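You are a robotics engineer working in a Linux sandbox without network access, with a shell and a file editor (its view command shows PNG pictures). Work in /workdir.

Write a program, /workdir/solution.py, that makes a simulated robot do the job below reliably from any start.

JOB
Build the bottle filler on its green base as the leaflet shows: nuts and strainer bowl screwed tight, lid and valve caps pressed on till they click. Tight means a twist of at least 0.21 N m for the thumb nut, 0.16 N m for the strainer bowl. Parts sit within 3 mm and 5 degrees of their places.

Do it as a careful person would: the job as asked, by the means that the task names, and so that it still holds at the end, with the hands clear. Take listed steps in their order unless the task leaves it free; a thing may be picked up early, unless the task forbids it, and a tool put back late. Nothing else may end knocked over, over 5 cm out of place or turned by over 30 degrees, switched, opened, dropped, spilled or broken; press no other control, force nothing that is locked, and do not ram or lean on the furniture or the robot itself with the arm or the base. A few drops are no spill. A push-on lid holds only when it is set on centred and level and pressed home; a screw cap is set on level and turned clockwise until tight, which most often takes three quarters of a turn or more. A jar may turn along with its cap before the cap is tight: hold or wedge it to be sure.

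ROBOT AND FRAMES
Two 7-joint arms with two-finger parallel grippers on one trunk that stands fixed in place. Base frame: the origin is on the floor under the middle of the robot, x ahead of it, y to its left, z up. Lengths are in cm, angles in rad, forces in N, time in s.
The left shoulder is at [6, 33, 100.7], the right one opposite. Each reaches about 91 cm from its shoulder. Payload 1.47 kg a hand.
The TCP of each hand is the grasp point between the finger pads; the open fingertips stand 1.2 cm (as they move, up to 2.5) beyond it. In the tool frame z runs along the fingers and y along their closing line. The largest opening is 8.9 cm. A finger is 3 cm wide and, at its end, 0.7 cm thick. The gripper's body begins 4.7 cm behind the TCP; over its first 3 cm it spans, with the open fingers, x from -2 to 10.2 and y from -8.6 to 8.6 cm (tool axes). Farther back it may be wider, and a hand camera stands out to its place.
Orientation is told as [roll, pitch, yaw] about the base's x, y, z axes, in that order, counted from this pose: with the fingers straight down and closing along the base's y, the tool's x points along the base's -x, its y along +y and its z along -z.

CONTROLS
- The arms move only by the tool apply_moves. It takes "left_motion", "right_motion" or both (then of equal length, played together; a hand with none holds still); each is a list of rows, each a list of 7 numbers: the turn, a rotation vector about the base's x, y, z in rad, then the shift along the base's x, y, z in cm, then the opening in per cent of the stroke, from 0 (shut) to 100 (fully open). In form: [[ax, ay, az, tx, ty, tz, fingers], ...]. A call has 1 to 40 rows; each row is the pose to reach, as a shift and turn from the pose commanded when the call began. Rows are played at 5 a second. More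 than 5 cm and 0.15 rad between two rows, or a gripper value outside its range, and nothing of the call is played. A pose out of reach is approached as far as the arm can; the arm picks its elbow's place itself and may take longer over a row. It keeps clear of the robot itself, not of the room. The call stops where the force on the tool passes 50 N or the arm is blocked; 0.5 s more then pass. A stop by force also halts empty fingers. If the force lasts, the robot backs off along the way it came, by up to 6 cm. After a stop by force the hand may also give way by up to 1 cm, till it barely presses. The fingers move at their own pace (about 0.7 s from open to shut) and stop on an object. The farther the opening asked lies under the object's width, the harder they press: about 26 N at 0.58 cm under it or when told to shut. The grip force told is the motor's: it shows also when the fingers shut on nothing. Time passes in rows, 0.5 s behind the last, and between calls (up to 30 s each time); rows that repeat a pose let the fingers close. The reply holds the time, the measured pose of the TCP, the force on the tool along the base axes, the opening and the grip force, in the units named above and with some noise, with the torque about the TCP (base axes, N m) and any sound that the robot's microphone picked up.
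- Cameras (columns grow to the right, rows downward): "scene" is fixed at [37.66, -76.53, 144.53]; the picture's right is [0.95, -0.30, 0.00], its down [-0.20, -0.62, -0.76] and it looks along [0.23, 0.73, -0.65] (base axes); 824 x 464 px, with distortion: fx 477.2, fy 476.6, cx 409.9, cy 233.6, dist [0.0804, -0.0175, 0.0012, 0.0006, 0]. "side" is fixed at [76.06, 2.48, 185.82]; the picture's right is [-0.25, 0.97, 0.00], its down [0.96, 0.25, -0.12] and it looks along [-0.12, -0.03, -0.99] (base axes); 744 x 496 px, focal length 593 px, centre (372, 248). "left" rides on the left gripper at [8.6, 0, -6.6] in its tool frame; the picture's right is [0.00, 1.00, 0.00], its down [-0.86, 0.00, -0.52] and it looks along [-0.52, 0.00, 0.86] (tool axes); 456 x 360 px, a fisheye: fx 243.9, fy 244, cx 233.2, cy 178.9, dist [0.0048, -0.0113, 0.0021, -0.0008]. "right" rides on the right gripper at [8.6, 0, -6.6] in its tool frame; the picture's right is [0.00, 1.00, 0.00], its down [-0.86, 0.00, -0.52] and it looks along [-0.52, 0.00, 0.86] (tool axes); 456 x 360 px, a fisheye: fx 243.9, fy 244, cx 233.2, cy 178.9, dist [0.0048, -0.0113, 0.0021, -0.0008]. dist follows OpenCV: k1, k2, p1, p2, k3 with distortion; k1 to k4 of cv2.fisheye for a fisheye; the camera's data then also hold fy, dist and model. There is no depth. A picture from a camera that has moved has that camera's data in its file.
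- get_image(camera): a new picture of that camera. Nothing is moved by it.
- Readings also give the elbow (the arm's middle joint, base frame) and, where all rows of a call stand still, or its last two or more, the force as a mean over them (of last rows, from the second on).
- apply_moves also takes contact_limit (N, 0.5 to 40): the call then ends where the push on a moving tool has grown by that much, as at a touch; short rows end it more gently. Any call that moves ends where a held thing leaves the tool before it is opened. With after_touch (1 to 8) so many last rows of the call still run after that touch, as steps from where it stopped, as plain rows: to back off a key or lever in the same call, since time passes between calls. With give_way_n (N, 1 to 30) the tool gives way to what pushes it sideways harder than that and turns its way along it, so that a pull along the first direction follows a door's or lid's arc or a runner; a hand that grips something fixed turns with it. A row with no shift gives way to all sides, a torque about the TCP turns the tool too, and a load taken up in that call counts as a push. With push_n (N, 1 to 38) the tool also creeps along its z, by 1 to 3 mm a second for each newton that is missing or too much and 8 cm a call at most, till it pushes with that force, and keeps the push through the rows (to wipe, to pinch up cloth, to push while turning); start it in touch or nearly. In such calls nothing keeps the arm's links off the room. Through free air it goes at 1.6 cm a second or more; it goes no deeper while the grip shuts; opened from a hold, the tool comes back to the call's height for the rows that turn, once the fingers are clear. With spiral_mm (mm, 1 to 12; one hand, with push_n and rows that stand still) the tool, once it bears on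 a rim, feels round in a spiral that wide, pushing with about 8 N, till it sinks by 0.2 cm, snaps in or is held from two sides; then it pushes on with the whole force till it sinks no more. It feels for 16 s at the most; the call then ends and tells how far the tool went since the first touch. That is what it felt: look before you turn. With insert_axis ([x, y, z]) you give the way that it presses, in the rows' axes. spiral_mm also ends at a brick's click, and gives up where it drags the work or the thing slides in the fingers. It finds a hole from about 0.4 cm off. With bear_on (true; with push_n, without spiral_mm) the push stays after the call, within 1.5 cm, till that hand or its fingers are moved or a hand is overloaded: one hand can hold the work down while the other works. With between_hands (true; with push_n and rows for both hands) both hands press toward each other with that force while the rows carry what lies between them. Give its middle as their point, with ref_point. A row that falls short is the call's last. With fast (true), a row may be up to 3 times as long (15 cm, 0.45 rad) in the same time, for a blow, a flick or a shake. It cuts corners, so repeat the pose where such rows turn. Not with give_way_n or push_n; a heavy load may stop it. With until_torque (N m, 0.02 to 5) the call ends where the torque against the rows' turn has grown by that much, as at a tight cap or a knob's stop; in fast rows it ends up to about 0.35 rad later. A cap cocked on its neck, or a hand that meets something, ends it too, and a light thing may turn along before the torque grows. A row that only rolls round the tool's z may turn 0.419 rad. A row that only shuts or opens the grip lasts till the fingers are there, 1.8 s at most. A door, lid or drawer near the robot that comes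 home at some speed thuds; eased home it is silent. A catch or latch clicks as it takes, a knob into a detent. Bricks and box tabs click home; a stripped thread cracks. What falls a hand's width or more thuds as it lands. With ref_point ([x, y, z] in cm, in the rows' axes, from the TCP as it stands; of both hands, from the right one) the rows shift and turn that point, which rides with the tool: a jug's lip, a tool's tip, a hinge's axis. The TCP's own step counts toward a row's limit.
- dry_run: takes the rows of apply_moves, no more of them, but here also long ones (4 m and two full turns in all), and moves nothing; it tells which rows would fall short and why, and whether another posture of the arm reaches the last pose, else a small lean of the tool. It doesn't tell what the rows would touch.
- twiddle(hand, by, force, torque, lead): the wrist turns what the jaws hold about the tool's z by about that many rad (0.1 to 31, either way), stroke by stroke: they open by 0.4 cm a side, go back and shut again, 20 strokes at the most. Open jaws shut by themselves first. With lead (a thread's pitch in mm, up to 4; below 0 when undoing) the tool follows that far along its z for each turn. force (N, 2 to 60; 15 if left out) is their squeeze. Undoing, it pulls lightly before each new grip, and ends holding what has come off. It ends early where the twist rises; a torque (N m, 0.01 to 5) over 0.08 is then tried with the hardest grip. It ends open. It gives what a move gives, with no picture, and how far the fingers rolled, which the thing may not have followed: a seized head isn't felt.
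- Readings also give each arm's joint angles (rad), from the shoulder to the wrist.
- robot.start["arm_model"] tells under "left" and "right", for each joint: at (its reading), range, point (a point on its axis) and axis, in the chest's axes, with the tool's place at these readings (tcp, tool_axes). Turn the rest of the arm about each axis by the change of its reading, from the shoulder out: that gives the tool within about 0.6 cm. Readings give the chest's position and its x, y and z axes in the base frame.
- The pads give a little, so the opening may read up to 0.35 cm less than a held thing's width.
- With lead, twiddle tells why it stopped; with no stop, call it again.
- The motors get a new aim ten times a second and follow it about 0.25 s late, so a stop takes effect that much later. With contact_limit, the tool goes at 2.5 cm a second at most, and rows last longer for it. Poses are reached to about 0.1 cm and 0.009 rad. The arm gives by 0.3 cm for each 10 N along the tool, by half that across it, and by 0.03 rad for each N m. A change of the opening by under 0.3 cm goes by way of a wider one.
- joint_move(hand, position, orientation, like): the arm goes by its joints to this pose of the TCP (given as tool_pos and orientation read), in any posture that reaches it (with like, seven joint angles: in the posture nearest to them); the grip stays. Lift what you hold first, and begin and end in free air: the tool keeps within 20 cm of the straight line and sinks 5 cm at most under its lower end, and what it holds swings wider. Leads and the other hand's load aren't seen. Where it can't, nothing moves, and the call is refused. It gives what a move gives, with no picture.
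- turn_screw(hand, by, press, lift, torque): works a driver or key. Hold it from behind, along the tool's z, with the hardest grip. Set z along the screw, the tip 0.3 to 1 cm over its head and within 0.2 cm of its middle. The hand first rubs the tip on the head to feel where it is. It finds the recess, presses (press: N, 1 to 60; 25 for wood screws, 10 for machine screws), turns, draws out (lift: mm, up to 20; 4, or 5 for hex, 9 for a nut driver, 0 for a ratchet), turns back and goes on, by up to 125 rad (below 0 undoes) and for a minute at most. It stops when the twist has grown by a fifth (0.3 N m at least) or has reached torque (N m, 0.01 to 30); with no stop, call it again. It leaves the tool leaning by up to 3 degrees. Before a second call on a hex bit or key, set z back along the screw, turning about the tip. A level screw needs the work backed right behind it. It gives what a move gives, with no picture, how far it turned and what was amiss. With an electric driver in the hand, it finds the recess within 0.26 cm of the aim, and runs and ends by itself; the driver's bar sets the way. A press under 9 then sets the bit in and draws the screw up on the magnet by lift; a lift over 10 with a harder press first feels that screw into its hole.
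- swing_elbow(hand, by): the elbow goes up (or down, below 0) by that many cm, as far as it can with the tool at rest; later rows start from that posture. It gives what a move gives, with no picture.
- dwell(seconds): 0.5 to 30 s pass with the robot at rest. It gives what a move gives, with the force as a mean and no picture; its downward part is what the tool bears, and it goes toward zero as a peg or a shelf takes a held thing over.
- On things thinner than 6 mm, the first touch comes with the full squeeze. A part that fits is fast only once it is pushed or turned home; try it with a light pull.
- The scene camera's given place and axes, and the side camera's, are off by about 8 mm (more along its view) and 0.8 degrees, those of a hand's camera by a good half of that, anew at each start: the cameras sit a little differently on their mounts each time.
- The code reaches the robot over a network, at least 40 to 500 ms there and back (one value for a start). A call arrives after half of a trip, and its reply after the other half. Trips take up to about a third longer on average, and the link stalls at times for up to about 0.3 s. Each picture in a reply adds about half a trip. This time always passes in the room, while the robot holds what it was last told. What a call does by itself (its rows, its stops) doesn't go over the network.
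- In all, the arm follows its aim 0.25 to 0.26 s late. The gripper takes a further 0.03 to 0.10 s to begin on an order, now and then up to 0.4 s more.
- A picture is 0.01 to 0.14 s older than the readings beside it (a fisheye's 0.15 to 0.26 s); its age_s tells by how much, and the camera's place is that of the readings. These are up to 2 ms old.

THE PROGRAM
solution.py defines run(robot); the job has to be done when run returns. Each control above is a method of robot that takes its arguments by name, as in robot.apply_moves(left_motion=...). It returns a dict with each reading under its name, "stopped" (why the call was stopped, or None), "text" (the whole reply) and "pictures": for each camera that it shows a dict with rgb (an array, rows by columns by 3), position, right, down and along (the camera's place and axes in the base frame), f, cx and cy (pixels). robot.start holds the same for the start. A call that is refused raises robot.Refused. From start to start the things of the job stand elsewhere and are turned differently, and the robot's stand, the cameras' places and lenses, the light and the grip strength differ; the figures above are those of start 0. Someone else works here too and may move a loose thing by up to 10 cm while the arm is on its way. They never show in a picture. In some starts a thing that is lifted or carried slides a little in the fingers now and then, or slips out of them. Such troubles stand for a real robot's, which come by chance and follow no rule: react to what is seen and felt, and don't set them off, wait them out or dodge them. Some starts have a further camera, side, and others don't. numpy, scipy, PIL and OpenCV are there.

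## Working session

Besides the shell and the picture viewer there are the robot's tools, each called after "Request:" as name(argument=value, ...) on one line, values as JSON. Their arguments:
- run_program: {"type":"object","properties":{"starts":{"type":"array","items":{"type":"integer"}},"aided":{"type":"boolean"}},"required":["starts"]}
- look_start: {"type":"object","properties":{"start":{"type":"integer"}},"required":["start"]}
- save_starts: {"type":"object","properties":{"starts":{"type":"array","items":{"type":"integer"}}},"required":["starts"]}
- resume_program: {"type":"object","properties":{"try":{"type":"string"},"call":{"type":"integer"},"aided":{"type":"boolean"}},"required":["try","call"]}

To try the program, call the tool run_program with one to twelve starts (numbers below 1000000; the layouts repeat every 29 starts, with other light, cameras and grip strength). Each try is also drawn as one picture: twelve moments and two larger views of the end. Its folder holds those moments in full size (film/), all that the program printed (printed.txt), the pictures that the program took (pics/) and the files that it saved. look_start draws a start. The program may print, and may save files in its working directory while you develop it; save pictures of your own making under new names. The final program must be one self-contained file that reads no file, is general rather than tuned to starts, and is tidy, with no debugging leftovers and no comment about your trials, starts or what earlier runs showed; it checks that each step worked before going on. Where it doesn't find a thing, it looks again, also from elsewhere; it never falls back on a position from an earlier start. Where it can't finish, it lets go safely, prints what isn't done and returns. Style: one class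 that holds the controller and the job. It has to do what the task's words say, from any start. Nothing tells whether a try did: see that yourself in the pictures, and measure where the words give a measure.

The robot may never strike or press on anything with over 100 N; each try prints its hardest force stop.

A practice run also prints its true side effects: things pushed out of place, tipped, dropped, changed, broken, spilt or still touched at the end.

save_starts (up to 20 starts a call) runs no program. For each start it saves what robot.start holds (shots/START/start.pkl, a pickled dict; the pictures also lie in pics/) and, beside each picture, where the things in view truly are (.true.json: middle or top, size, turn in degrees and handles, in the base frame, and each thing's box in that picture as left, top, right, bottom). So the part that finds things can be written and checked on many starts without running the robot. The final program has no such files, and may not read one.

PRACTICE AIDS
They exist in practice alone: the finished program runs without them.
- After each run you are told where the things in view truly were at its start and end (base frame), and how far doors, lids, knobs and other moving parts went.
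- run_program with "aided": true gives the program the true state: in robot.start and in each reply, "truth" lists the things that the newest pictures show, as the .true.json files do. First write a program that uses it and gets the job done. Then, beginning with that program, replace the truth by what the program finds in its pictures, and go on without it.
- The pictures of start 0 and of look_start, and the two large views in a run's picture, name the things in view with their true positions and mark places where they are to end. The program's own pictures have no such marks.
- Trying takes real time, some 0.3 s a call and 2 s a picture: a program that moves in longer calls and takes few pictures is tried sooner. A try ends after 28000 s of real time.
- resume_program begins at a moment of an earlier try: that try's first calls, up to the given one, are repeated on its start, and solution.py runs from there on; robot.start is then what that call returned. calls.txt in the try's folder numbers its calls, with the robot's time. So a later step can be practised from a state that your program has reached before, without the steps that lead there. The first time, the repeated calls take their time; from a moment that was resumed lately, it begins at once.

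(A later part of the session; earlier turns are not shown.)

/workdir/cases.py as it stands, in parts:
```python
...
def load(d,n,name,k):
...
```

Request:
run_program(starts=[123,124,125,126,127,128,129,130,131,132,133,134])

```text
start 123: the program ran to its end; ended at 1435 s after 649 calls; force stops 0; side effects: none; picture: runs/043_start123/film.png
truly, at the start (base frame, cm): drip pan middle [55.2, 32.0, 74.9], turned -90.0 degrees; bottle nest middle [67.5, 28.2, 75.4], turned -87.0 degrees; sample bottle middle [80.1, 36.4, 78.1], turned -128.0 degrees; sample bottle middle [79.4, 24.7, 78.1], turned -76.0 degrees; sample bottle middle [73.9, 28.8, 78.1], turned -95.0 degrees; filler column middle [73.0, -22.5, 83.1], turned -90.0 degrees; filler column middle [73.0, -27.7, 83.1], turned -90.0 degrees; manifold middle [58.5, 2.8, 75.9], turned -87.0 degrees; filling spout middle [73.0, -32.7, 79.3], turned -90.0 degrees; filling spout middle [73.0, -37.5, 79.3], turned -90.0 degrees; filling spout middle [73.0, -42.3, 79.3], turned -90.0 degrees; strainer middle [56.6, -25.6, 75.9], turned -90.0 degrees; thumb nut middle [81.4, 15.2, 74.8], turned -72.0 degrees; thumb nut middle [83.5, -3.3, 74.8], turned -85.0 degrees; valve cap middle [67.9, -19.5, 75.0], turned -90.0 degrees; valve cap middle [65.4, -27.5, 75.0], turned -114.0 degrees
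truly, at the end (base frame, cm): drip pan middle [69.5, -2.5, 75.9], turned -90.0 degrees; bottle nest middle [69.6, -2.5, 76.8], turned 90.0 degrees; sample bottle middle [69.6, -8.0, 79.9], turned -158.0 degrees; sample bottle middle [69.6, 3.0, 79.9], turned -135.0 degrees; sample bottle middle [69.6, -2.4, 79.9], turned -135.0 degrees; filler column middle [69.5, -12.5, 83.5], turned -92.0 degrees; filler column middle [69.5, 14.5, 83.5], turned 178.0 degrees; manifold middle [69.5, 1.0, 89.9], turned -90.0 degrees; filling spout middle [69.5, 3.0, 88.9], turned -90.0 degrees; filling spout middle [69.5, -2.5, 88.9], turned -100.0 degrees; filling spout middle [69.5, -8.0, 88.9], turned -55.0 degrees; strainer middle [69.5, 8.8, 94.4], turned -119.0 degrees; thumb nut middle [69.5, -12.5, 91.4], turned -72.0 degrees; thumb nut middle [69.5, 14.5, 91.4], turned -133.0 degrees; valve cap middle [69.5, -8.0, 93.0], turned -133.0 degrees; valve cap middle [69.5, 3.0, 93.0], turned -74.0 degrees
Done: the bottle filler is built.

start 124: the program ran to its end; ended at 1629 s after 701 calls; force stops 0; side effects: none; picture: runs/043_start124/film.png
truly, at the start (base frame, cm): drip pan middle [56.1, 31.4, 74.9], turned -97.0 degrees; bottle nest middle [65.5, 31.5, 75.4], turned -89.0 degrees; sample bottle middle [77.3, 38.4, 78.1], turned -103.0 degrees; sample bottle middle [71.8, 34.2, 78.1], turned -67.0 degrees; sample bottle middle [72.8, 25.2, 78.1], turned -113.0 degrees; filler column middle [73.0, -22.5, 83.1], turned -90.0 degrees; filler column middle [73.0, -27.7, 83.1], turned -90.0 degrees; manifold middle [58.6, 2.3, 75.9], turned -90.0 degrees; filling spout middle [73.0, -32.7, 79.3], turned -90.0 degrees; filling spout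 middle [73.0, -37.5, 79.3], turned -90.0 degrees; filling spout middle [73.0, -42.3, 79.3], turned -90.0 degrees; strainer middle [57.3, -32.9, 75.9], turned -68.0 degrees; thumb nut middle [82.8, 9.2, 74.8], turned -115.0 degrees; thumb nut middle [78.0, 1.0, 74.8], turned -72.0 degrees; valve cap middle [64.0, -19.8, 75.0], turned -106.0 degrees; valve cap middle [65.4, -28.7, 75.0], turned -116.0 degrees
truly, at the end (base frame, cm): drip pan middle [69.5, -2.5, 75.9], turned -90.0 degrees; bottle nest middle [69.5, -2.5, 76.8], turned 90.0 degrees; sample bottle middle [69.5, -2.5, 79.9], turned -143.0 degrees; sample bottle middle [69.5, -8.0, 79.9], turned -96.0 degrees; sample bottle middle [69.5, 3.0, 79.9], turned -143.0 degrees; filler column middle [69.5, -12.5, 83.5], turned -91.0 degrees; filler column middle [69.5, 14.5, 83.5], turned 179.0 degrees; manifold middle [69.5, 1.1, 89.9], turned -90.0 degrees; filling spout middle [69.6, 3.0, 88.9], turned -89.0 degrees; filling spout middle [69.5, -2.5, 88.9], turned -100.0 degrees; filling spout middle [69.5, -8.0, 88.9], turned -50.0 degrees; strainer middle [69.5, 8.8, 94.4], turned -82.0 degrees; thumb nut middle [69.5, -12.5, 91.4], turned -163.0 degrees; thumb nut middle [69.5, 14.5, 91.4], turned -151.0 degrees; valve cap middle [69.5, -8.0, 93.0], turned -115.0 degrees; valve cap middle [69.5, -2.5, 93.0], turned -66.0 degrees
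The thumb nut slipped out of the fingers.
Done: the bottle filler is built.

start 125: the program ran to its end; ended at 1565 s after 672 calls; force stops 0; side effects: bf sieve on the floor; picture: runs/043_start125/film.png
truly, at the start (base frame, cm): drip pan middle [58.0, 26.5, 74.9], turned -96.0 degrees; bottle nest middle [67.6, 36.0, 75.4], turned -92.0 degrees; sample bottle middle [82.6, 27.3, 78.1], turned -79.0 degrees; sample bottle middle [68.4, 23.3, 78.1], turned -99.0 degrees; sample bottle middle [75.5, 25.3, 78.1], turned -99.0 degrees; filler column middle [73.0, -22.5, 83.1], turned -90.0 degrees; filler column middle [73.0, -27.7, 83.1], turned -90.0 degrees; manifold middle [54.0, 0.8, 75.9], turned -88.0 degrees; filling spout middle [73.0, -32.7, 79.3], turned -90.0 degrees; filling spout middle [73.0, -37.5, 79.3], turned -90.0 degrees; filling spout middle [73.0, -42.3, 79.3], turned -90.0 degrees; strainer middle [55.8, -31.8, 75.9], turned -78.0 degrees; thumb nut middle [78.8, 16.2, 74.8], turned -124.0 degrees; thumb nut middle [85.3, 0.2, 74.8], turned -103.0 degrees; valve cap middle [62.3, -20.1, 75.0], turned -88.0 degrees; valve cap middle [64.9, -26.7, 75.0], turned -68.0 degrees
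truly, at the end (base frame, cm): drip pan middle [69.5, -2.5, 75.9], turned -90.0 degrees; bottle nest middle [69.5, -2.5, 76.8], turned -90.0 degrees; sample bottle middle [69.6, 3.0, 79.9], turned -139.0 degrees; sample bottle middle [69.4, -7.9, 79.9], turned -119.0 degrees; sample bottle middle [69.6, -2.5, 79.9], turned -140.0 degrees; filler column middle [69.5, -12.5, 83.5], turned -92.0 degrees; filler column middle [69.5, 14.5, 83.5], turned 179.0 degrees; manifold middle [69.6, 1.1, 89.9], turned -90.0 degrees; filling spout middle [73.0, -32.7, 79.3], turned -90.0 degrees; filling spout middle [73.0, -37.5, 79.3], turned -90.0 degrees; filling spout middle [73.0, -42.3, 79.3], turned -90.0 degrees; strainer middle [21.9, 54.5, 1.9], turned 159.0 degrees; thumb nut middle [69.5, -12.5, 91.4], turned -142.0 degrees; thumb nut middle [69.5, 14.5, 91.4], turned -170.0 degrees; valve cap middle [62.3, -20.1, 75.0], turned -88.0 degrees; valve cap middle [64.9, -26.7, 75.0], turned -68.0 degrees
The strainer slipped out of the fingers.
Not done (can't find the strainer): strainer, lid, spout, spout, spout, valve cap, valve cap, valve cap, last look

start 126: the program ran to its end; ended at 989 s after 579 calls; force stops 0; side effects: none; picture: runs/043_start126/film.png
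truly, at the start (base frame, cm): drip pan middle [54.9, 32.7, 74.9], turned -84.0 degrees; bottle nest middle [66.0, 33.9, 75.4], turned -101.0 degrees; sample bottle middle [73.0, 42.7, 78.1], turned -95.0 degrees; sample bottle middle [73.3, 34.4, 78.1], turned -98.0 degrees; sample bottle middle [73.4, 24.2, 78.1], turned -96.0 degrees; filler column middle [73.0, -22.5, 83.1], turned -90.0 degrees; filler column middle [73.0, -27.7, 83.1], turned -90.0 degrees; manifold middle [58.9, -2.8, 75.9], turned -77.0 degrees; filling spout middle [73.0, -32.7, 79.3], turned -90.0 degrees; filling spout middle [73.0, -37.5, 79.3], turned -90.0 degrees; filling spout middle [73.0, -42.3, 79.3], turned -90.0 degrees; strainer middle [58.9, -32.5, 75.9], turned -85.0 degrees; thumb nut middle [83.0, 13.0, 74.8], turned -94.0 degrees; thumb nut middle [80.7, -1.1, 74.8], turned -103.0 degrees; valve cap middle [65.7, -21.8, 75.0], turned -111.0 degrees; valve cap middle [66.7, -31.1, 75.0], turned -101.0 degrees
truly, at the end (base frame, cm): drip pan middle [69.5, -2.5, 75.9], turned -90.0 degrees; bottle nest middle [69.5, -2.5, 76.8], turned 90.0 degrees; sample bottle middle [69.6, -8.0, 79.9], turned -112.0 degrees; sample bottle middle [69.6, -2.6, 79.9], turned -138.0 degrees; sample bottle middle [69.6, 2.9, 79.9], turned -126.0 degrees; filler column middle [73.0, -22.5, 83.1], turned -90.0 degrees; filler column middle [56.6, -38.4, 82.5], turned -90.0 degrees; manifold middle [58.9, -2.8, 75.9], turned -77.0 degrees; filling spout middle [73.0, -32.7, 79.3], turned -90.0 degrees; filling spout middle [73.0, -37.5, 79.3], turned -90.0 degrees; filling spout middle [73.0, -42.3, 79.3], turned -90.0 degrees; strainer middle [58.9, -32.5, 75.9], turned -85.0 degrees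; thumb nut middle [65.6, 24.9, 74.8], turned -85.0 degrees; thumb nut middle [62.5, 32.5, 74.8], turned -123.0 degrees; valve cap middle [65.7, -21.8, 75.0], turned -111.0 degrees; valve cap middle [66.7, -31.1, 75.0], turned -101.0 degrees
The bottle slipped out of the fingers.
Not done (can't find the column): column, column, manifold, thumb nut, thumb nut, strainer bowl, strainer, lid, spout, spout, spout, valve cap, valve cap, valve cap, last look

start 127: the program ran to its end; ended at 1838 s after 738 calls; force stops 0; side effects: none; picture: runs/043_start127/film.png
truly, at the start (base frame, cm): drip pan middle [56.9, 32.1, 74.9], turned -84.0 degrees; bottle nest middle [66.3, 29.1, 75.4], turned -101.0 degrees; sample bottle middle [78.9, 40.1, 78.1], turned -123.0 degrees; sample bottle middle [76.0, 34.1, 78.1], turned -98.0 degrees; sample bottle middle [76.0, 28.6, 78.1], turned -127.0 degrees; filler column middle [73.0, -22.5, 83.1], turned -90.0 degrees; filler column middle [73.0, -27.7, 83.1], turned -90.0 degrees; manifold middle [57.3, 3.4, 75.9], turned -90.0 degrees; filling spout middle [73.0, -32.7, 79.3], turned -90.0 degrees; filling spout middle [73.0, -37.5, 79.3], turned -90.0 degrees; filling spout middle [73.0, -42.3, 79.3], turned -90.0 degrees; strainer middle [58.2, -31.2, 75.9], turned -107.0 degrees; thumb nut middle [78.4, 12.1, 74.8], turned -85.0 degrees; thumb nut middle [83.0, 1.5, 74.8], turned -88.0 degrees; valve cap middle [64.3, -19.1, 75.0], turned -94.0 degrees; valve cap middle [67.0, -27.5, 75.0], turned -67.0 degrees
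truly, at the end (base frame, cm): drip pan middle [69.5, -2.5, 75.9], turned -90.0 degrees; bottle nest middle [69.6, -2.6, 76.8], turned 90.0 degrees; sample bottle middle [69.6, -8.1, 79.9], turned 167.0 degrees; sample bottle middle [69.6, 2.8, 79.9], turned -128.0 degrees; sample bottle middle [69.6, -2.6, 79.9], turned -127.0 degrees; filler column middle [69.5, -12.5, 83.5], turned -91.0 degrees; filler column middle [69.5, 14.5, 83.5], turned 179.0 degrees; manifold middle [69.6, 1.0, 89.9], turned -90.0 degrees; filling spout middle [69.5, 2.9, 88.9], turned -90.0 degrees; filling spout middle [69.5, -2.6, 88.9], turned -101.0 degrees; filling spout middle [69.5, -8.1, 88.9], turned -50.0 degrees; strainer middle [69.5, 8.7, 94.4], turned -127.0 degrees; thumb nut middle [69.5, -12.5, 91.4], turned -85.0 degrees; thumb nut middle [69.5, 14.5, 91.4], turned -150.0 degrees; valve cap middle [69.5, -8.1, 93.0], turned -105.0 degrees; valve cap middle [69.5, -2.6, 93.0], turned -16.0 degrees
The valve cap slipped out of the fingers.
Done: the bottle filler is built.

start 128: the program ran to its end; ended at 1426 s after 661 calls; force stops 0; side effects: none; picture: runs/043_start128/film.png
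truly, at the start (base frame, cm): drip pan middle [55.9, 35.9, 74.9], turned -81.0 degrees; bottle nest middle [66.3, 35.2, 75.4], turned -94.0 degrees; sample bottle middle [79.5, 33.6, 78.1], turned -120.0 degrees; sample bottle middle [66.8, 24.2, 78.1], turned -102.0 degrees; sample bottle middle [76.6, 24.0, 78.1], turned -108.0 degrees; filler column middle [73.0, -22.5, 83.1], turned -90.0 degrees; filler column middle [73.0, -27.7, 83.1], turned -90.0 degrees; manifold middle [57.2, 4.9, 75.9], turned -95.0 degrees; filling spout middle [73.0, -32.7, 79.3], turned -90.0 degrees; filling spout middle [73.0, -37.5, 79.3], turned -90.0 degrees; filling spout middle [73.0, -42.3, 79.3], turned -90.0 degrees; strainer middle [57.7, -26.7, 75.9], turned -55.0 degrees; thumb nut middle [87.3, 7.3, 74.8], turned -116.0 degrees; thumb nut middle [78.8, 4.6, 74.8], turned -80.0 degrees; valve cap middle [66.1, -23.2, 75.0], turned -91.0 degrees; valve cap middle [65.7, -31.2, 75.0], turned -102.0 degrees
truly, at the end (base frame, cm): drip pan middle [69.5, -2.5, 75.9], turned -90.0 degrees; bottle nest middle [69.6, -2.5, 76.8], turned -90.0 degrees; sample bottle middle [69.6, -8.0, 79.9], turned -150.0 degrees; sample bottle middle [69.5, -2.5, 79.9], turned -142.0 degrees; sample bottle middle [69.6, 3.0, 79.9], turned -159.0 degrees; filler column middle [69.5, -12.5, 83.5], turned -91.0 degrees; filler column middle [69.5, 14.5, 83.5], turned 179.0 degrees; manifold middle [69.6, 1.0, 89.9], turned -90.0 degrees; filling spout middle [69.6, 3.0, 88.9], turned -91.0 degrees; filling spout middle [69.6, -2.4, 88.9], turned -100.0 degrees; filling spout middle [69.6, -8.0, 88.9], turned -51.0 degrees; strainer middle [69.5, 8.8, 94.4], turned -85.0 degrees; thumb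 nut middle [69.5, -12.5, 91.4], turned -79.0 degrees; thumb nut middle [69.5, 14.5, 91.4], turned -46.0 degrees; valve cap middle [69.6, -2.4, 93.0], turned -42.0 degrees; valve cap middle [69.6, -8.0, 93.0], turned -42.0 degrees
Done: the bottle filler is built.

start 129: the program ran to its end; ended at 1369 s after 640 calls; force stops 0; side effects: none; picture: runs/043_start129/film.png
truly, at the start (base frame, cm): drip pan middle [55.5, 30.4, 74.9], turned -90.0 degrees; bottle nest middle [65.4, 31.8, 75.4], turned -99.0 degrees; sample bottle middle [78.5, 41.4, 78.1], turned -79.0 degrees; sample bottle middle [81.1, 24.1, 78.1], turned -113.0 degrees; sample bottle middle [73.7, 26.4, 78.1], turned -102.0 degrees; filler column middle [73.0, -22.5, 83.1], turned -90.0 degrees; filler column middle [73.0, -27.7, 83.1], turned -90.0 degrees; manifold middle [58.2, 0.7, 75.9], turned -93.0 degrees; filling spout middle [73.0, -32.7, 79.3], turned -90.0 degrees; filling spout middle [73.0, -37.5, 79.3], turned -90.0 degrees; filling spout middle [73.0, -42.3, 79.3], turned -90.0 degrees; strainer middle [58.8, -33.2, 75.9], turned -99.0 degrees; thumb nut middle [78.6, 10.9, 74.8], turned -64.0 degrees; thumb nut middle [83.1, -2.7, 74.8], turned -58.0 degrees; valve cap middle [65.7, -25.7, 75.0], turned -73.0 degrees; valve cap middle [65.0, -32.0, 75.0], turned -103.0 degrees
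truly, at the end (base frame, cm): drip pan middle [69.5, -2.5, 75.9], turned -90.0 degrees; bottle nest middle [69.5, -2.5, 76.8], turned -90.0 degrees; sample bottle middle [69.5, -8.0, 79.9], turned -110.0 degrees; sample bottle middle [69.6, 3.0, 79.9], turned -174.0 degrees; sample bottle middle [69.5, -2.4, 79.9], turned -142.0 degrees; filler column middle [69.5, -12.5, 83.5], turned -91.0 degrees; filler column middle [69.5, 14.5, 83.5], turned 178.0 degrees; manifold middle [69.6, 1.0, 89.9], turned -90.0 degrees; filling spout middle [69.6, 3.0, 88.9], turned -90.0 degrees; filling spout middle [69.6, -2.5, 88.9], turned -100.0 degrees; filling spout middle [69.6, -7.9, 88.9], turned -80.0 degrees; strainer middle [69.6, 8.8, 94.4], turned -116.0 degrees; thumb nut middle [69.5, -12.5, 91.4], turned -62.0 degrees; thumb nut middle [69.5, 14.5, 91.4], turned -105.0 degrees; valve cap middle [69.6, -2.5, 93.0], turned -43.0 degrees; valve cap middle [69.6, -7.9, 93.0], turned -33.0 degrees
Done: the bottle filler is built.

start 130: the program ran to its end; ended at 1370 s after 649 calls; force stops 0; side effects: none; picture: runs/043_start130/film.png
truly, at the start (base frame, cm): drip pan middle [56.1, 35.2, 74.9], turned -87.0 degrees; bottle nest middle [65.6, 35.0, 75.4], turned -89.0 degrees; sample bottle middle [74.9, 38.5, 78.1], turned -101.0 degrees; sample bottle middle [66.2, 23.7, 78.1], turned -103.0 degrees; sample bottle middle [77.5, 25.3, 78.1], turned -95.0 degrees; filler column middle [73.0, -22.5, 83.1], turned -90.0 degrees; filler column middle [73.0, -27.7, 83.1], turned -90.0 degrees; manifold middle [58.1, 4.0, 75.9], turned -97.0 degrees; filling spout middle [73.0, -32.7, 79.3], turned -90.0 degrees; filling spout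 middle [73.0, -37.5, 79.3], turned -90.0 degrees; filling spout middle [73.0, -42.3, 79.3], turned -90.0 degrees; strainer middle [53.9, -31.3, 75.9], turned -87.0 degrees; thumb nut middle [82.8, -1.5, 74.8], turned -107.0 degrees; thumb nut middle [80.4, 9.4, 74.8], turned -88.0 degrees; valve cap middle [57.4, -16.0, 75.0], turned -89.0 degrees; valve cap middle [62.3, -27.2, 75.0], turned -84.0 degrees
truly, at the end (base frame, cm): drip pan middle [69.4, -2.5, 75.9], turned -90.0 degrees; bottle nest middle [69.5, -2.5, 76.8], turned -90.0 degrees; sample bottle middle [69.6, -8.0, 79.9], turned -131.0 degrees; sample bottle middle [69.5, 3.1, 79.9], turned -134.0 degrees; sample bottle middle [69.5, -2.5, 79.9], turned -135.0 degrees; filler column middle [69.5, -12.5, 83.5], turned -92.0 degrees; filler column middle [69.5, 14.5, 83.5], turned 178.0 degrees; manifold middle [69.5, 1.1, 89.9], turned -90.0 degrees; filling spout middle [69.4, 3.1, 88.9], turned -90.0 degrees; filling spout middle [69.5, -2.5, 88.9], turned -100.0 degrees; filling spout middle [69.5, -8.0, 88.9], turned -90.0 degrees; strainer middle [69.5, 8.8, 94.4], turned -106.0 degrees; thumb nut middle [69.5, 14.5, 91.4], turned -160.0 degrees; thumb nut middle [69.5, -12.5, 91.4], turned -75.0 degrees; valve cap middle [69.4, 3.1, 93.0], turned -139.0 degrees; valve cap middle [69.5, -2.5, 93.0], turned -35.0 degrees
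Done: the bottle filler is built.

start 131: the program ran to its end; ended at 1379 s after 640 calls; force stops 0; side effects: none; picture: runs/043_start131/film.png
truly, at the start (base frame, cm): drip pan middle [57.2, 23.8, 74.9], turned -74.0 degrees; bottle nest middle [67.1, 31.7, 75.4], turned -88.0 degrees; sample bottle middle [78.6, 41.1, 78.1], turned -83.0 degrees; sample bottle middle [78.6, 27.7, 78.1], turned -126.0 degrees; sample bottle middle [76.3, 22.4, 78.1], turned -84.0 degrees; filler column middle [73.0, -22.5, 83.1], turned -90.0 degrees; filler column middle [73.0, -27.7, 83.1], turned -90.0 degrees; manifold middle [56.9, -1.9, 75.9], turned -82.0 degrees; filling spout middle [73.0, -32.7, 79.3], turned -90.0 degrees; filling spout middle [73.0, -37.5, 79.3], turned -90.0 degrees; filling spout middle [73.0, -42.3, 79.3], turned -90.0 degrees; strainer middle [56.8, -32.5, 75.9], turned -75.0 degrees; thumb nut middle [79.0, 16.3, 74.8], turned -74.0 degrees; thumb nut middle [80.1, -3.0, 74.8], turned -91.0 degrees; valve cap middle [64.2, -23.4, 75.0], turned -117.0 degrees; valve cap middle [62.9, -28.7, 75.0], turned -83.0 degrees
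truly, at the end (base frame, cm): drip pan middle [69.5, -2.5, 75.9], turned -90.0 degrees; bottle nest middle [69.5, -2.5, 76.8], turned -90.0 degrees; sample bottle middle [69.5, -8.0, 79.9], turned -113.0 degrees; sample bottle middle [69.6, 3.0, 79.9], turned -176.0 degrees; sample bottle middle [69.5, -2.4, 79.9], turned -174.0 degrees; filler column middle [69.5, -12.5, 83.5], turned -92.0 degrees; filler column middle [69.5, 14.5, 83.5], turned 179.0 degrees; manifold middle [69.6, 1.0, 89.9], turned -90.0 degrees; filling spout middle [69.5, 3.0, 88.9], turned -89.0 degrees; filling spout middle [69.6, -2.4, 88.9], turned -100.0 degrees; filling spout middle [69.5, -8.0, 88.9], turned -39.0 degrees; strainer middle [69.6, 8.8, 94.4], turned -95.0 degrees; thumb nut middle [69.5, -12.5, 91.4], turned -86.0 degrees; thumb nut middle [69.5, 14.5, 91.4], turned -135.0 degrees; valve cap middle [69.6, -2.4, 93.0], turned -67.0 degrees; valve cap middle [69.5, 3.0, 93.0], turned -74.0 degrees
Done: the bottle filler is built.

start 132: the program ran to its end; ended at 1514 s after 693 calls; force stops 0; side effects: none; picture: runs/043_start132/film.png
truly, at the start (base frame, cm): drip pan middle [56.0, 33.6, 74.9], turned -89.0 degrees; bottle nest middle [65.1, 33.5, 75.4], turned -86.0 degrees; sample bottle middle [78.1, 39.9, 78.1], turned -74.0 degrees; sample bottle middle [81.0, 22.0, 78.1], turned -59.0 degrees; sample bottle middle [72.1, 24.5, 78.1], turned -118.0 degrees; filler column middle [73.0, -22.5, 83.1], turned -90.0 degrees; filler column middle [73.0, -27.7, 83.1], turned -90.0 degrees; manifold middle [56.6, 3.7, 75.9], turned -98.0 degrees; filling spout middle [73.0, -32.7, 79.3], turned -90.0 degrees; filling spout middle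 [73.0, -37.5, 79.3], turned -90.0 degrees; filling spout middle [73.0, -42.3, 79.3], turned -90.0 degrees; strainer middle [55.7, -28.1, 75.9], turned -90.0 degrees; thumb nut middle [86.5, 8.7, 74.8], turned -71.0 degrees; thumb nut middle [82.2, -0.9, 74.8], turned -61.0 degrees; valve cap middle [67.6, -22.3, 75.0], turned -82.0 degrees; valve cap middle [61.9, -31.9, 75.0], turned -71.0 degrees
truly, at the end (base frame, cm): drip pan middle [69.4, -2.5, 75.9], turned -90.0 degrees; bottle nest middle [69.5, -2.5, 76.8], turned -90.0 degrees; sample bottle middle [69.5, -8.1, 79.9], turned -104.0 degrees; sample bottle middle [69.5, 2.9, 79.9], turned -120.0 degrees; sample bottle middle [69.5, -2.6, 79.9], turned -158.0 degrees; filler column middle [69.5, -12.5, 83.5], turned -92.0 degrees; filler column middle [69.5, 14.5, 83.5], turned 178.0 degrees; manifold middle [69.5, 1.0, 89.9], turned -90.0 degrees; filling spout middle [69.5, 3.0, 88.9], turned -90.0 degrees; filling spout middle [69.5, -2.6, 88.9], turned -100.0 degrees; filling spout middle [69.5, -8.0, 88.9], turned -80.0 degrees; strainer middle [69.4, 8.7, 94.4], turned -118.0 degrees; thumb nut middle [69.5, -12.5, 91.4], turned -132.0 degrees; thumb nut middle [69.5, 14.5, 91.4], turned -111.0 degrees; valve cap middle [69.5, -8.0, 93.0], turned -12.0 degrees; valve cap middle [69.5, 3.0, 93.0], turned -71.0 degrees
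Done: the bottle filler is built.

start 133: the program ran to its end; ended at 1638 s after 736 calls; force stops 0; side effects: bf spout0 on the floor; picture: runs/043_start133/film.png
truly, at the start (base frame, cm): drip pan middle [54.8, 31.3, 74.9], turned -89.0 degrees; bottle nest middle [65.4, 34.6, 75.4], turned -92.0 degrees; sample bottle middle [74.0, 36.8, 78.1], turned -111.0 degrees; sample bottle middle [81.5, 21.3, 78.1], turned -69.0 degrees; sample bottle middle [74.2, 23.8, 78.1], turned -69.0 degrees; filler column middle [73.0, -22.5, 83.1], turned -90.0 degrees; filler column middle [73.0, -27.7, 83.1], turned -90.0 degrees; manifold middle [55.4, 5.8, 75.9], turned -85.0 degrees; filling spout middle [73.0, -32.7, 79.3], turned -90.0 degrees; filling spout middle [73.0, -37.5, 79.3], turned -90.0 degrees; filling spout middle [73.0, -42.3, 79.3], turned -90.0 degrees; strainer middle [54.3, -31.8, 75.9], turned -99.0 degrees; thumb nut middle [81.1, 14.3, 74.8], turned -73.0 degrees; thumb nut middle [80.5, -0.4, 74.8], turned -90.0 degrees; valve cap middle [65.4, -22.4, 75.0], turned -83.0 degrees; valve cap middle [60.8, -32.8, 75.0], turned -110.0 degrees
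truly, at the end (base frame, cm): drip pan middle [69.5, -2.4, 75.9], turned -90.0 degrees; bottle nest middle [69.5, -2.5, 76.8], turned -90.0 degrees; sample bottle middle [69.5, -8.0, 79.9], turned -141.0 degrees; sample bottle middle [69.6, 3.0, 79.9], turned 45.0 degrees; sample bottle middle [69.6, -2.5, 79.9], turned -108.0 degrees; filler column middle [69.5, -12.5, 83.5], turned -92.0 degrees; filler column middle [69.5, 14.5, 83.5], turned 178.0 degrees; manifold middle [69.6, 1.0, 89.9], turned -90.0 degrees; filling spout middle [38.6, -35.5, 1.0], turned -86.0 degrees; filling spout middle [73.0, -37.5, 79.3], turned -90.0 degrees; filling spout middle [73.0, -42.3, 79.3], turned -90.0 degrees; strainer middle [69.5, 8.8, 94.4], turned -106.0 degrees; thumb nut middle [69.5, -12.5, 91.4], turned -74.0 degrees; thumb nut middle [69.5, 14.5, 91.4], turned -138.0 degrees; valve cap middle [65.4, -22.4, 75.0], turned -83.0 degrees; valve cap middle [61.1, -32.8, 75.0], turned -110.0 degrees
The drip pan slipped out of the fingers.
The bottle slipped out of the fingers.
The spout slipped out of the fingers.
Not done (can't find the spout): spout, spout, spout, valve cap, valve cap, valve cap, last look

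start 134: the program ran to its end; ended at 1482 s after 673 calls; force stops 0; side effects: none; picture: runs/043_start134/film.png
truly, at the start (base frame, cm): drip pan middle [57.8, 33.9, 74.9], turned -100.0 degrees; bottle nest middle [66.7, 30.3, 75.4], turned -96.0 degrees; sample bottle middle [70.9, 42.6, 78.1], turned -75.0 degrees; sample bottle middle [79.8, 30.0, 78.1], turned -97.0 degrees; sample bottle middle [74.2, 22.0, 78.1], turned -105.0 degrees; filler column middle [73.0, -22.5, 83.1], turned -90.0 degrees; filler column middle [73.0, -27.7, 83.1], turned -90.0 degrees; manifold middle [58.7, 4.8, 75.9], turned -83.0 degrees; filling spout middle [73.0, -32.7, 79.3], turned -90.0 degrees; filling spout middle [73.0, -37.5, 79.3], turned -90.0 degrees; filling spout middle [73.0, -42.3, 79.3], turned -90.0 degrees; strainer middle [56.8, -30.1, 75.9], turned -81.0 degrees; thumb nut middle [80.1, 10.8, 74.8], turned -104.0 degrees; thumb nut middle [81.1, 4.4, 74.8], turned -88.0 degrees; valve cap middle [63.5, -23.1, 75.0], turned -76.0 degrees; valve cap middle [65.4, -31.5, 75.0], turned -115.0 degrees
truly, at the end (base frame, cm): drip pan middle [69.5, -2.5, 75.9], turned -90.0 degrees; bottle nest middle [69.5, -2.5, 76.8], turned -90.0 degrees; sample bottle middle [69.6, -8.0, 79.9], turned -105.0 degrees; sample bottle middle [69.6, 3.0, 79.9], turned -167.0 degrees; sample bottle middle [69.6, -2.5, 79.9], turned -144.0 degrees; filler column middle [69.5, -12.5, 83.5], turned -92.0 degrees; filler column middle [69.5, 14.5, 83.5], turned 179.0 degrees; manifold middle [69.5, 1.0, 89.9], turned -90.0 degrees; filling spout middle [69.5, 3.0, 88.9], turned -90.0 degrees; filling spout middle [69.5, -2.5, 88.9], turned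 -100.0 degrees; filling spout middle [69.5, -8.0, 88.9], turned -41.0 degrees; strainer middle [69.5, 8.8, 94.4], turned -92.0 degrees; thumb nut middle [69.5, -12.5, 91.4], turned -104.0 degrees; thumb nut middle [69.5, 14.5, 91.4], turned -149.0 degrees; valve cap middle [69.5, -2.5, 93.0], turned -26.0 degrees; valve cap middle [69.5, -8.0, 93.0], turned -46.0 degrees
Done: the bottle filler is built.
```

```bash
cd /workdir; for s in 125 126 133; do echo $s; ls runs/043_start$s/pics | grep png | sort -n | tr '\n' ' ' | sed 's/.png//g; s/_left/L/g; s/_right/R/g' | tail -c 420; echo; done; cat > /tmp/seq.py <<'E'
import sys,glob,cv2,json,numpy as np
d='/workdir/runs/'+sys.argv[1]; a,b=map(int,sys.argv[2:4]); ims=[]
for f in sorted(glob.glob(d+'/pics/*.png'),key=lambda f:int(f.split('/')[-1].split('_')[0])):
    n=int(f.split('/')[-1].split('_')[0])
    if a<=n<=b:
        p=json.load(open(f[:-3]+'json')); im=cv2.resize(cv2.imread(f),(342,270),interpolation=cv2.INTER_AREA)
        cv2.putText(im,'%d %s'%(n,np.round(p['position']).astype(int)),(3,14),0,.5,(0,255,255),1); ims.append(im)
while len(ims)%5: ims.append(ims[0]*0)
cv2.imwrite('/workdir/v/'+sys.argv[4],np.vstack([np.hstack(ims[i:i+5]) for i in range(0,len(ims),5)]))
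E
```

```text
125
333R 336R 339R 341R 344R 348R 351R 357R 359R 362R 365R 368R 373R 379L 384L 386L 390L 393L 397L 401L 405L 411L 413L 416L 419L 422L 426L 445L 449L 454L 456L 461L 464L 467L 471L 495R 498R 503R 505R 509R 512R 515R 519R 538L 544R 549R 551R 563L 568L 571L 578L 585L 591L 595L 599L 605L 608L 613L 617L 624L 633R 636R 642R 645R 648R 651R 654R 658R 665L 669L 675L 678L 682L 686L 690L 694L 701R 704R 709R 712R 715R 718R 724R 727R 
126
292L 297L 299L 307L 310L 313L 317L 324R 329R 331R 334R 338R 341R 344R 348R 350R 354R 357R 361R 363R 367R 369R 373R 375R 380R 382R 386R 388R 392R 394R 399R 401R 405R 407R 411R 413R 418R 421R 424R 428R 434R 437R 444R 447R 450R 453R 458R 464R 467R 470R 477R 480R 483R 489R 493R 496R 499R 505R 508R 512R 519R 522R 526R 529R 535L 541L 545L 552L 557L 566L 570L 573L 580R 584R 587R 592R 598L 602L 606L 611L 618L 622L 628L 631L 
133
406R 410R 414R 419L 424L 426L 429L 433L 437L 441L 445L 450L 452L 456L 459L 462L 466L 485L 489L 494L 496L 500L 504L 507L 511L 535R 538R 543R 545R 548R 551R 554R 558R 575L 581R 587R 589R 593R 596R 599R 603R 606R 611R 613R 617R 620R 623R 630R 633R 638R 640R 647R 650R 653R 657R 663R 666R 670R 674R 680R 683R 687R 693R 696R 699R 703R 708R 711R 714R 718R 721R 727L 732L 736L 744L 752L 760L 764L 768L 775L 779L 784L 787L 791L 
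```

View /workdir/runs/043_start126/film.png

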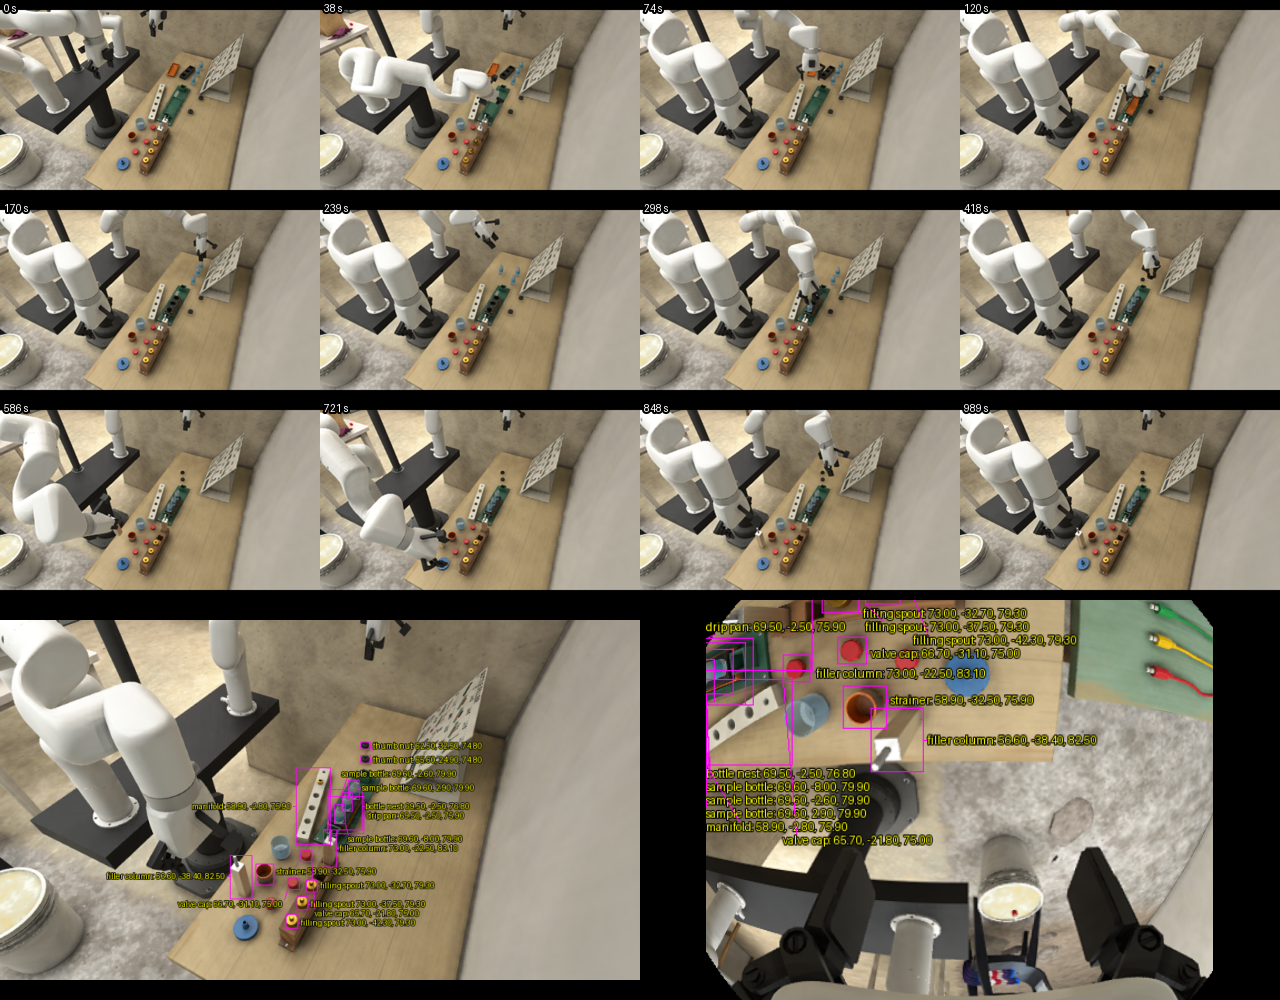

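```bash
cd /workdir && python3 /tmp/seq.py 043_start126 324 460 a.png; python3 /tmp/seq.py 043_start125 495 571 b.png; python3 /tmp/seq.py 043_start133 617 666 c.png; cat runs/043_start126/pics/444_right.json; python3 falls.py 2>&1 | tail -3; cat falls.py | head -30
```

```text
{"position": [42.02, -48.81, 102.04], "right": [0.4992, -0.8665, -0.0025], "down": [-0.7938, -0.4562, -0.4023], "along": [0.3475, 0.2028, -0.9155], "f": 243.9, "cx": 233.2, "cy": 178.9, "fy": 244.0, "dist": [0.0048, -0.0113, 0.0021, -0.0008], "model": "fisheye", "age_s": 0.218}spout 03897 (73 -37) h8 d(0 -0) l0
thumb nut 03898 (73 25) h4 d(2 2) l180
spout 03898 (73 -33) h8 d(0 -0) l0
import glob,re,numpy as np,sys
for f in sorted(glob.glob('runs/'+(sys.argv[1] if len(sys.argv)>1 else '0[23]')+'*/log.txt')):
    pend={}
    for l in open(f):
        m=re.match(r'#(\d+) \S+ (slipped|found) ([a-z ]+) \[([^\]]*)\] (rpy|ytr) \[([^\]]*)\]',l)
        if not m: continue
        p=np.array(m.group(4).split(),float); a=np.array(m.group(6).split(),float)
        if m.group(2)=='slipped':
            if m.group(3) in pend: print(m.group(3),f[5:16],pend[m.group(3)].round(0),'LOST')
            pend[m.group(3)]=p
        elif m.group(3) in pend:
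            q=pend.pop(m.group(3)); lean=np.degrees(np.arccos(np.cos(np.radians(a[0]))*np.cos(np.radians(a[1])))) if m.group(5)=='rpy' else 180-abs(a[1])
            print(m.group(3),f[5:8]+f[14:16],'(%.0f %.0f) h%.0f d(%.0f %.0f) l%.0f'%(q[0],q[1],q[2]-74,*(p-q)[:2],lean))
    for k,v in pend.items(): print(k,f[5:8]+f[14:16],(v-(0,0,74)).round(0),'LOST')
```

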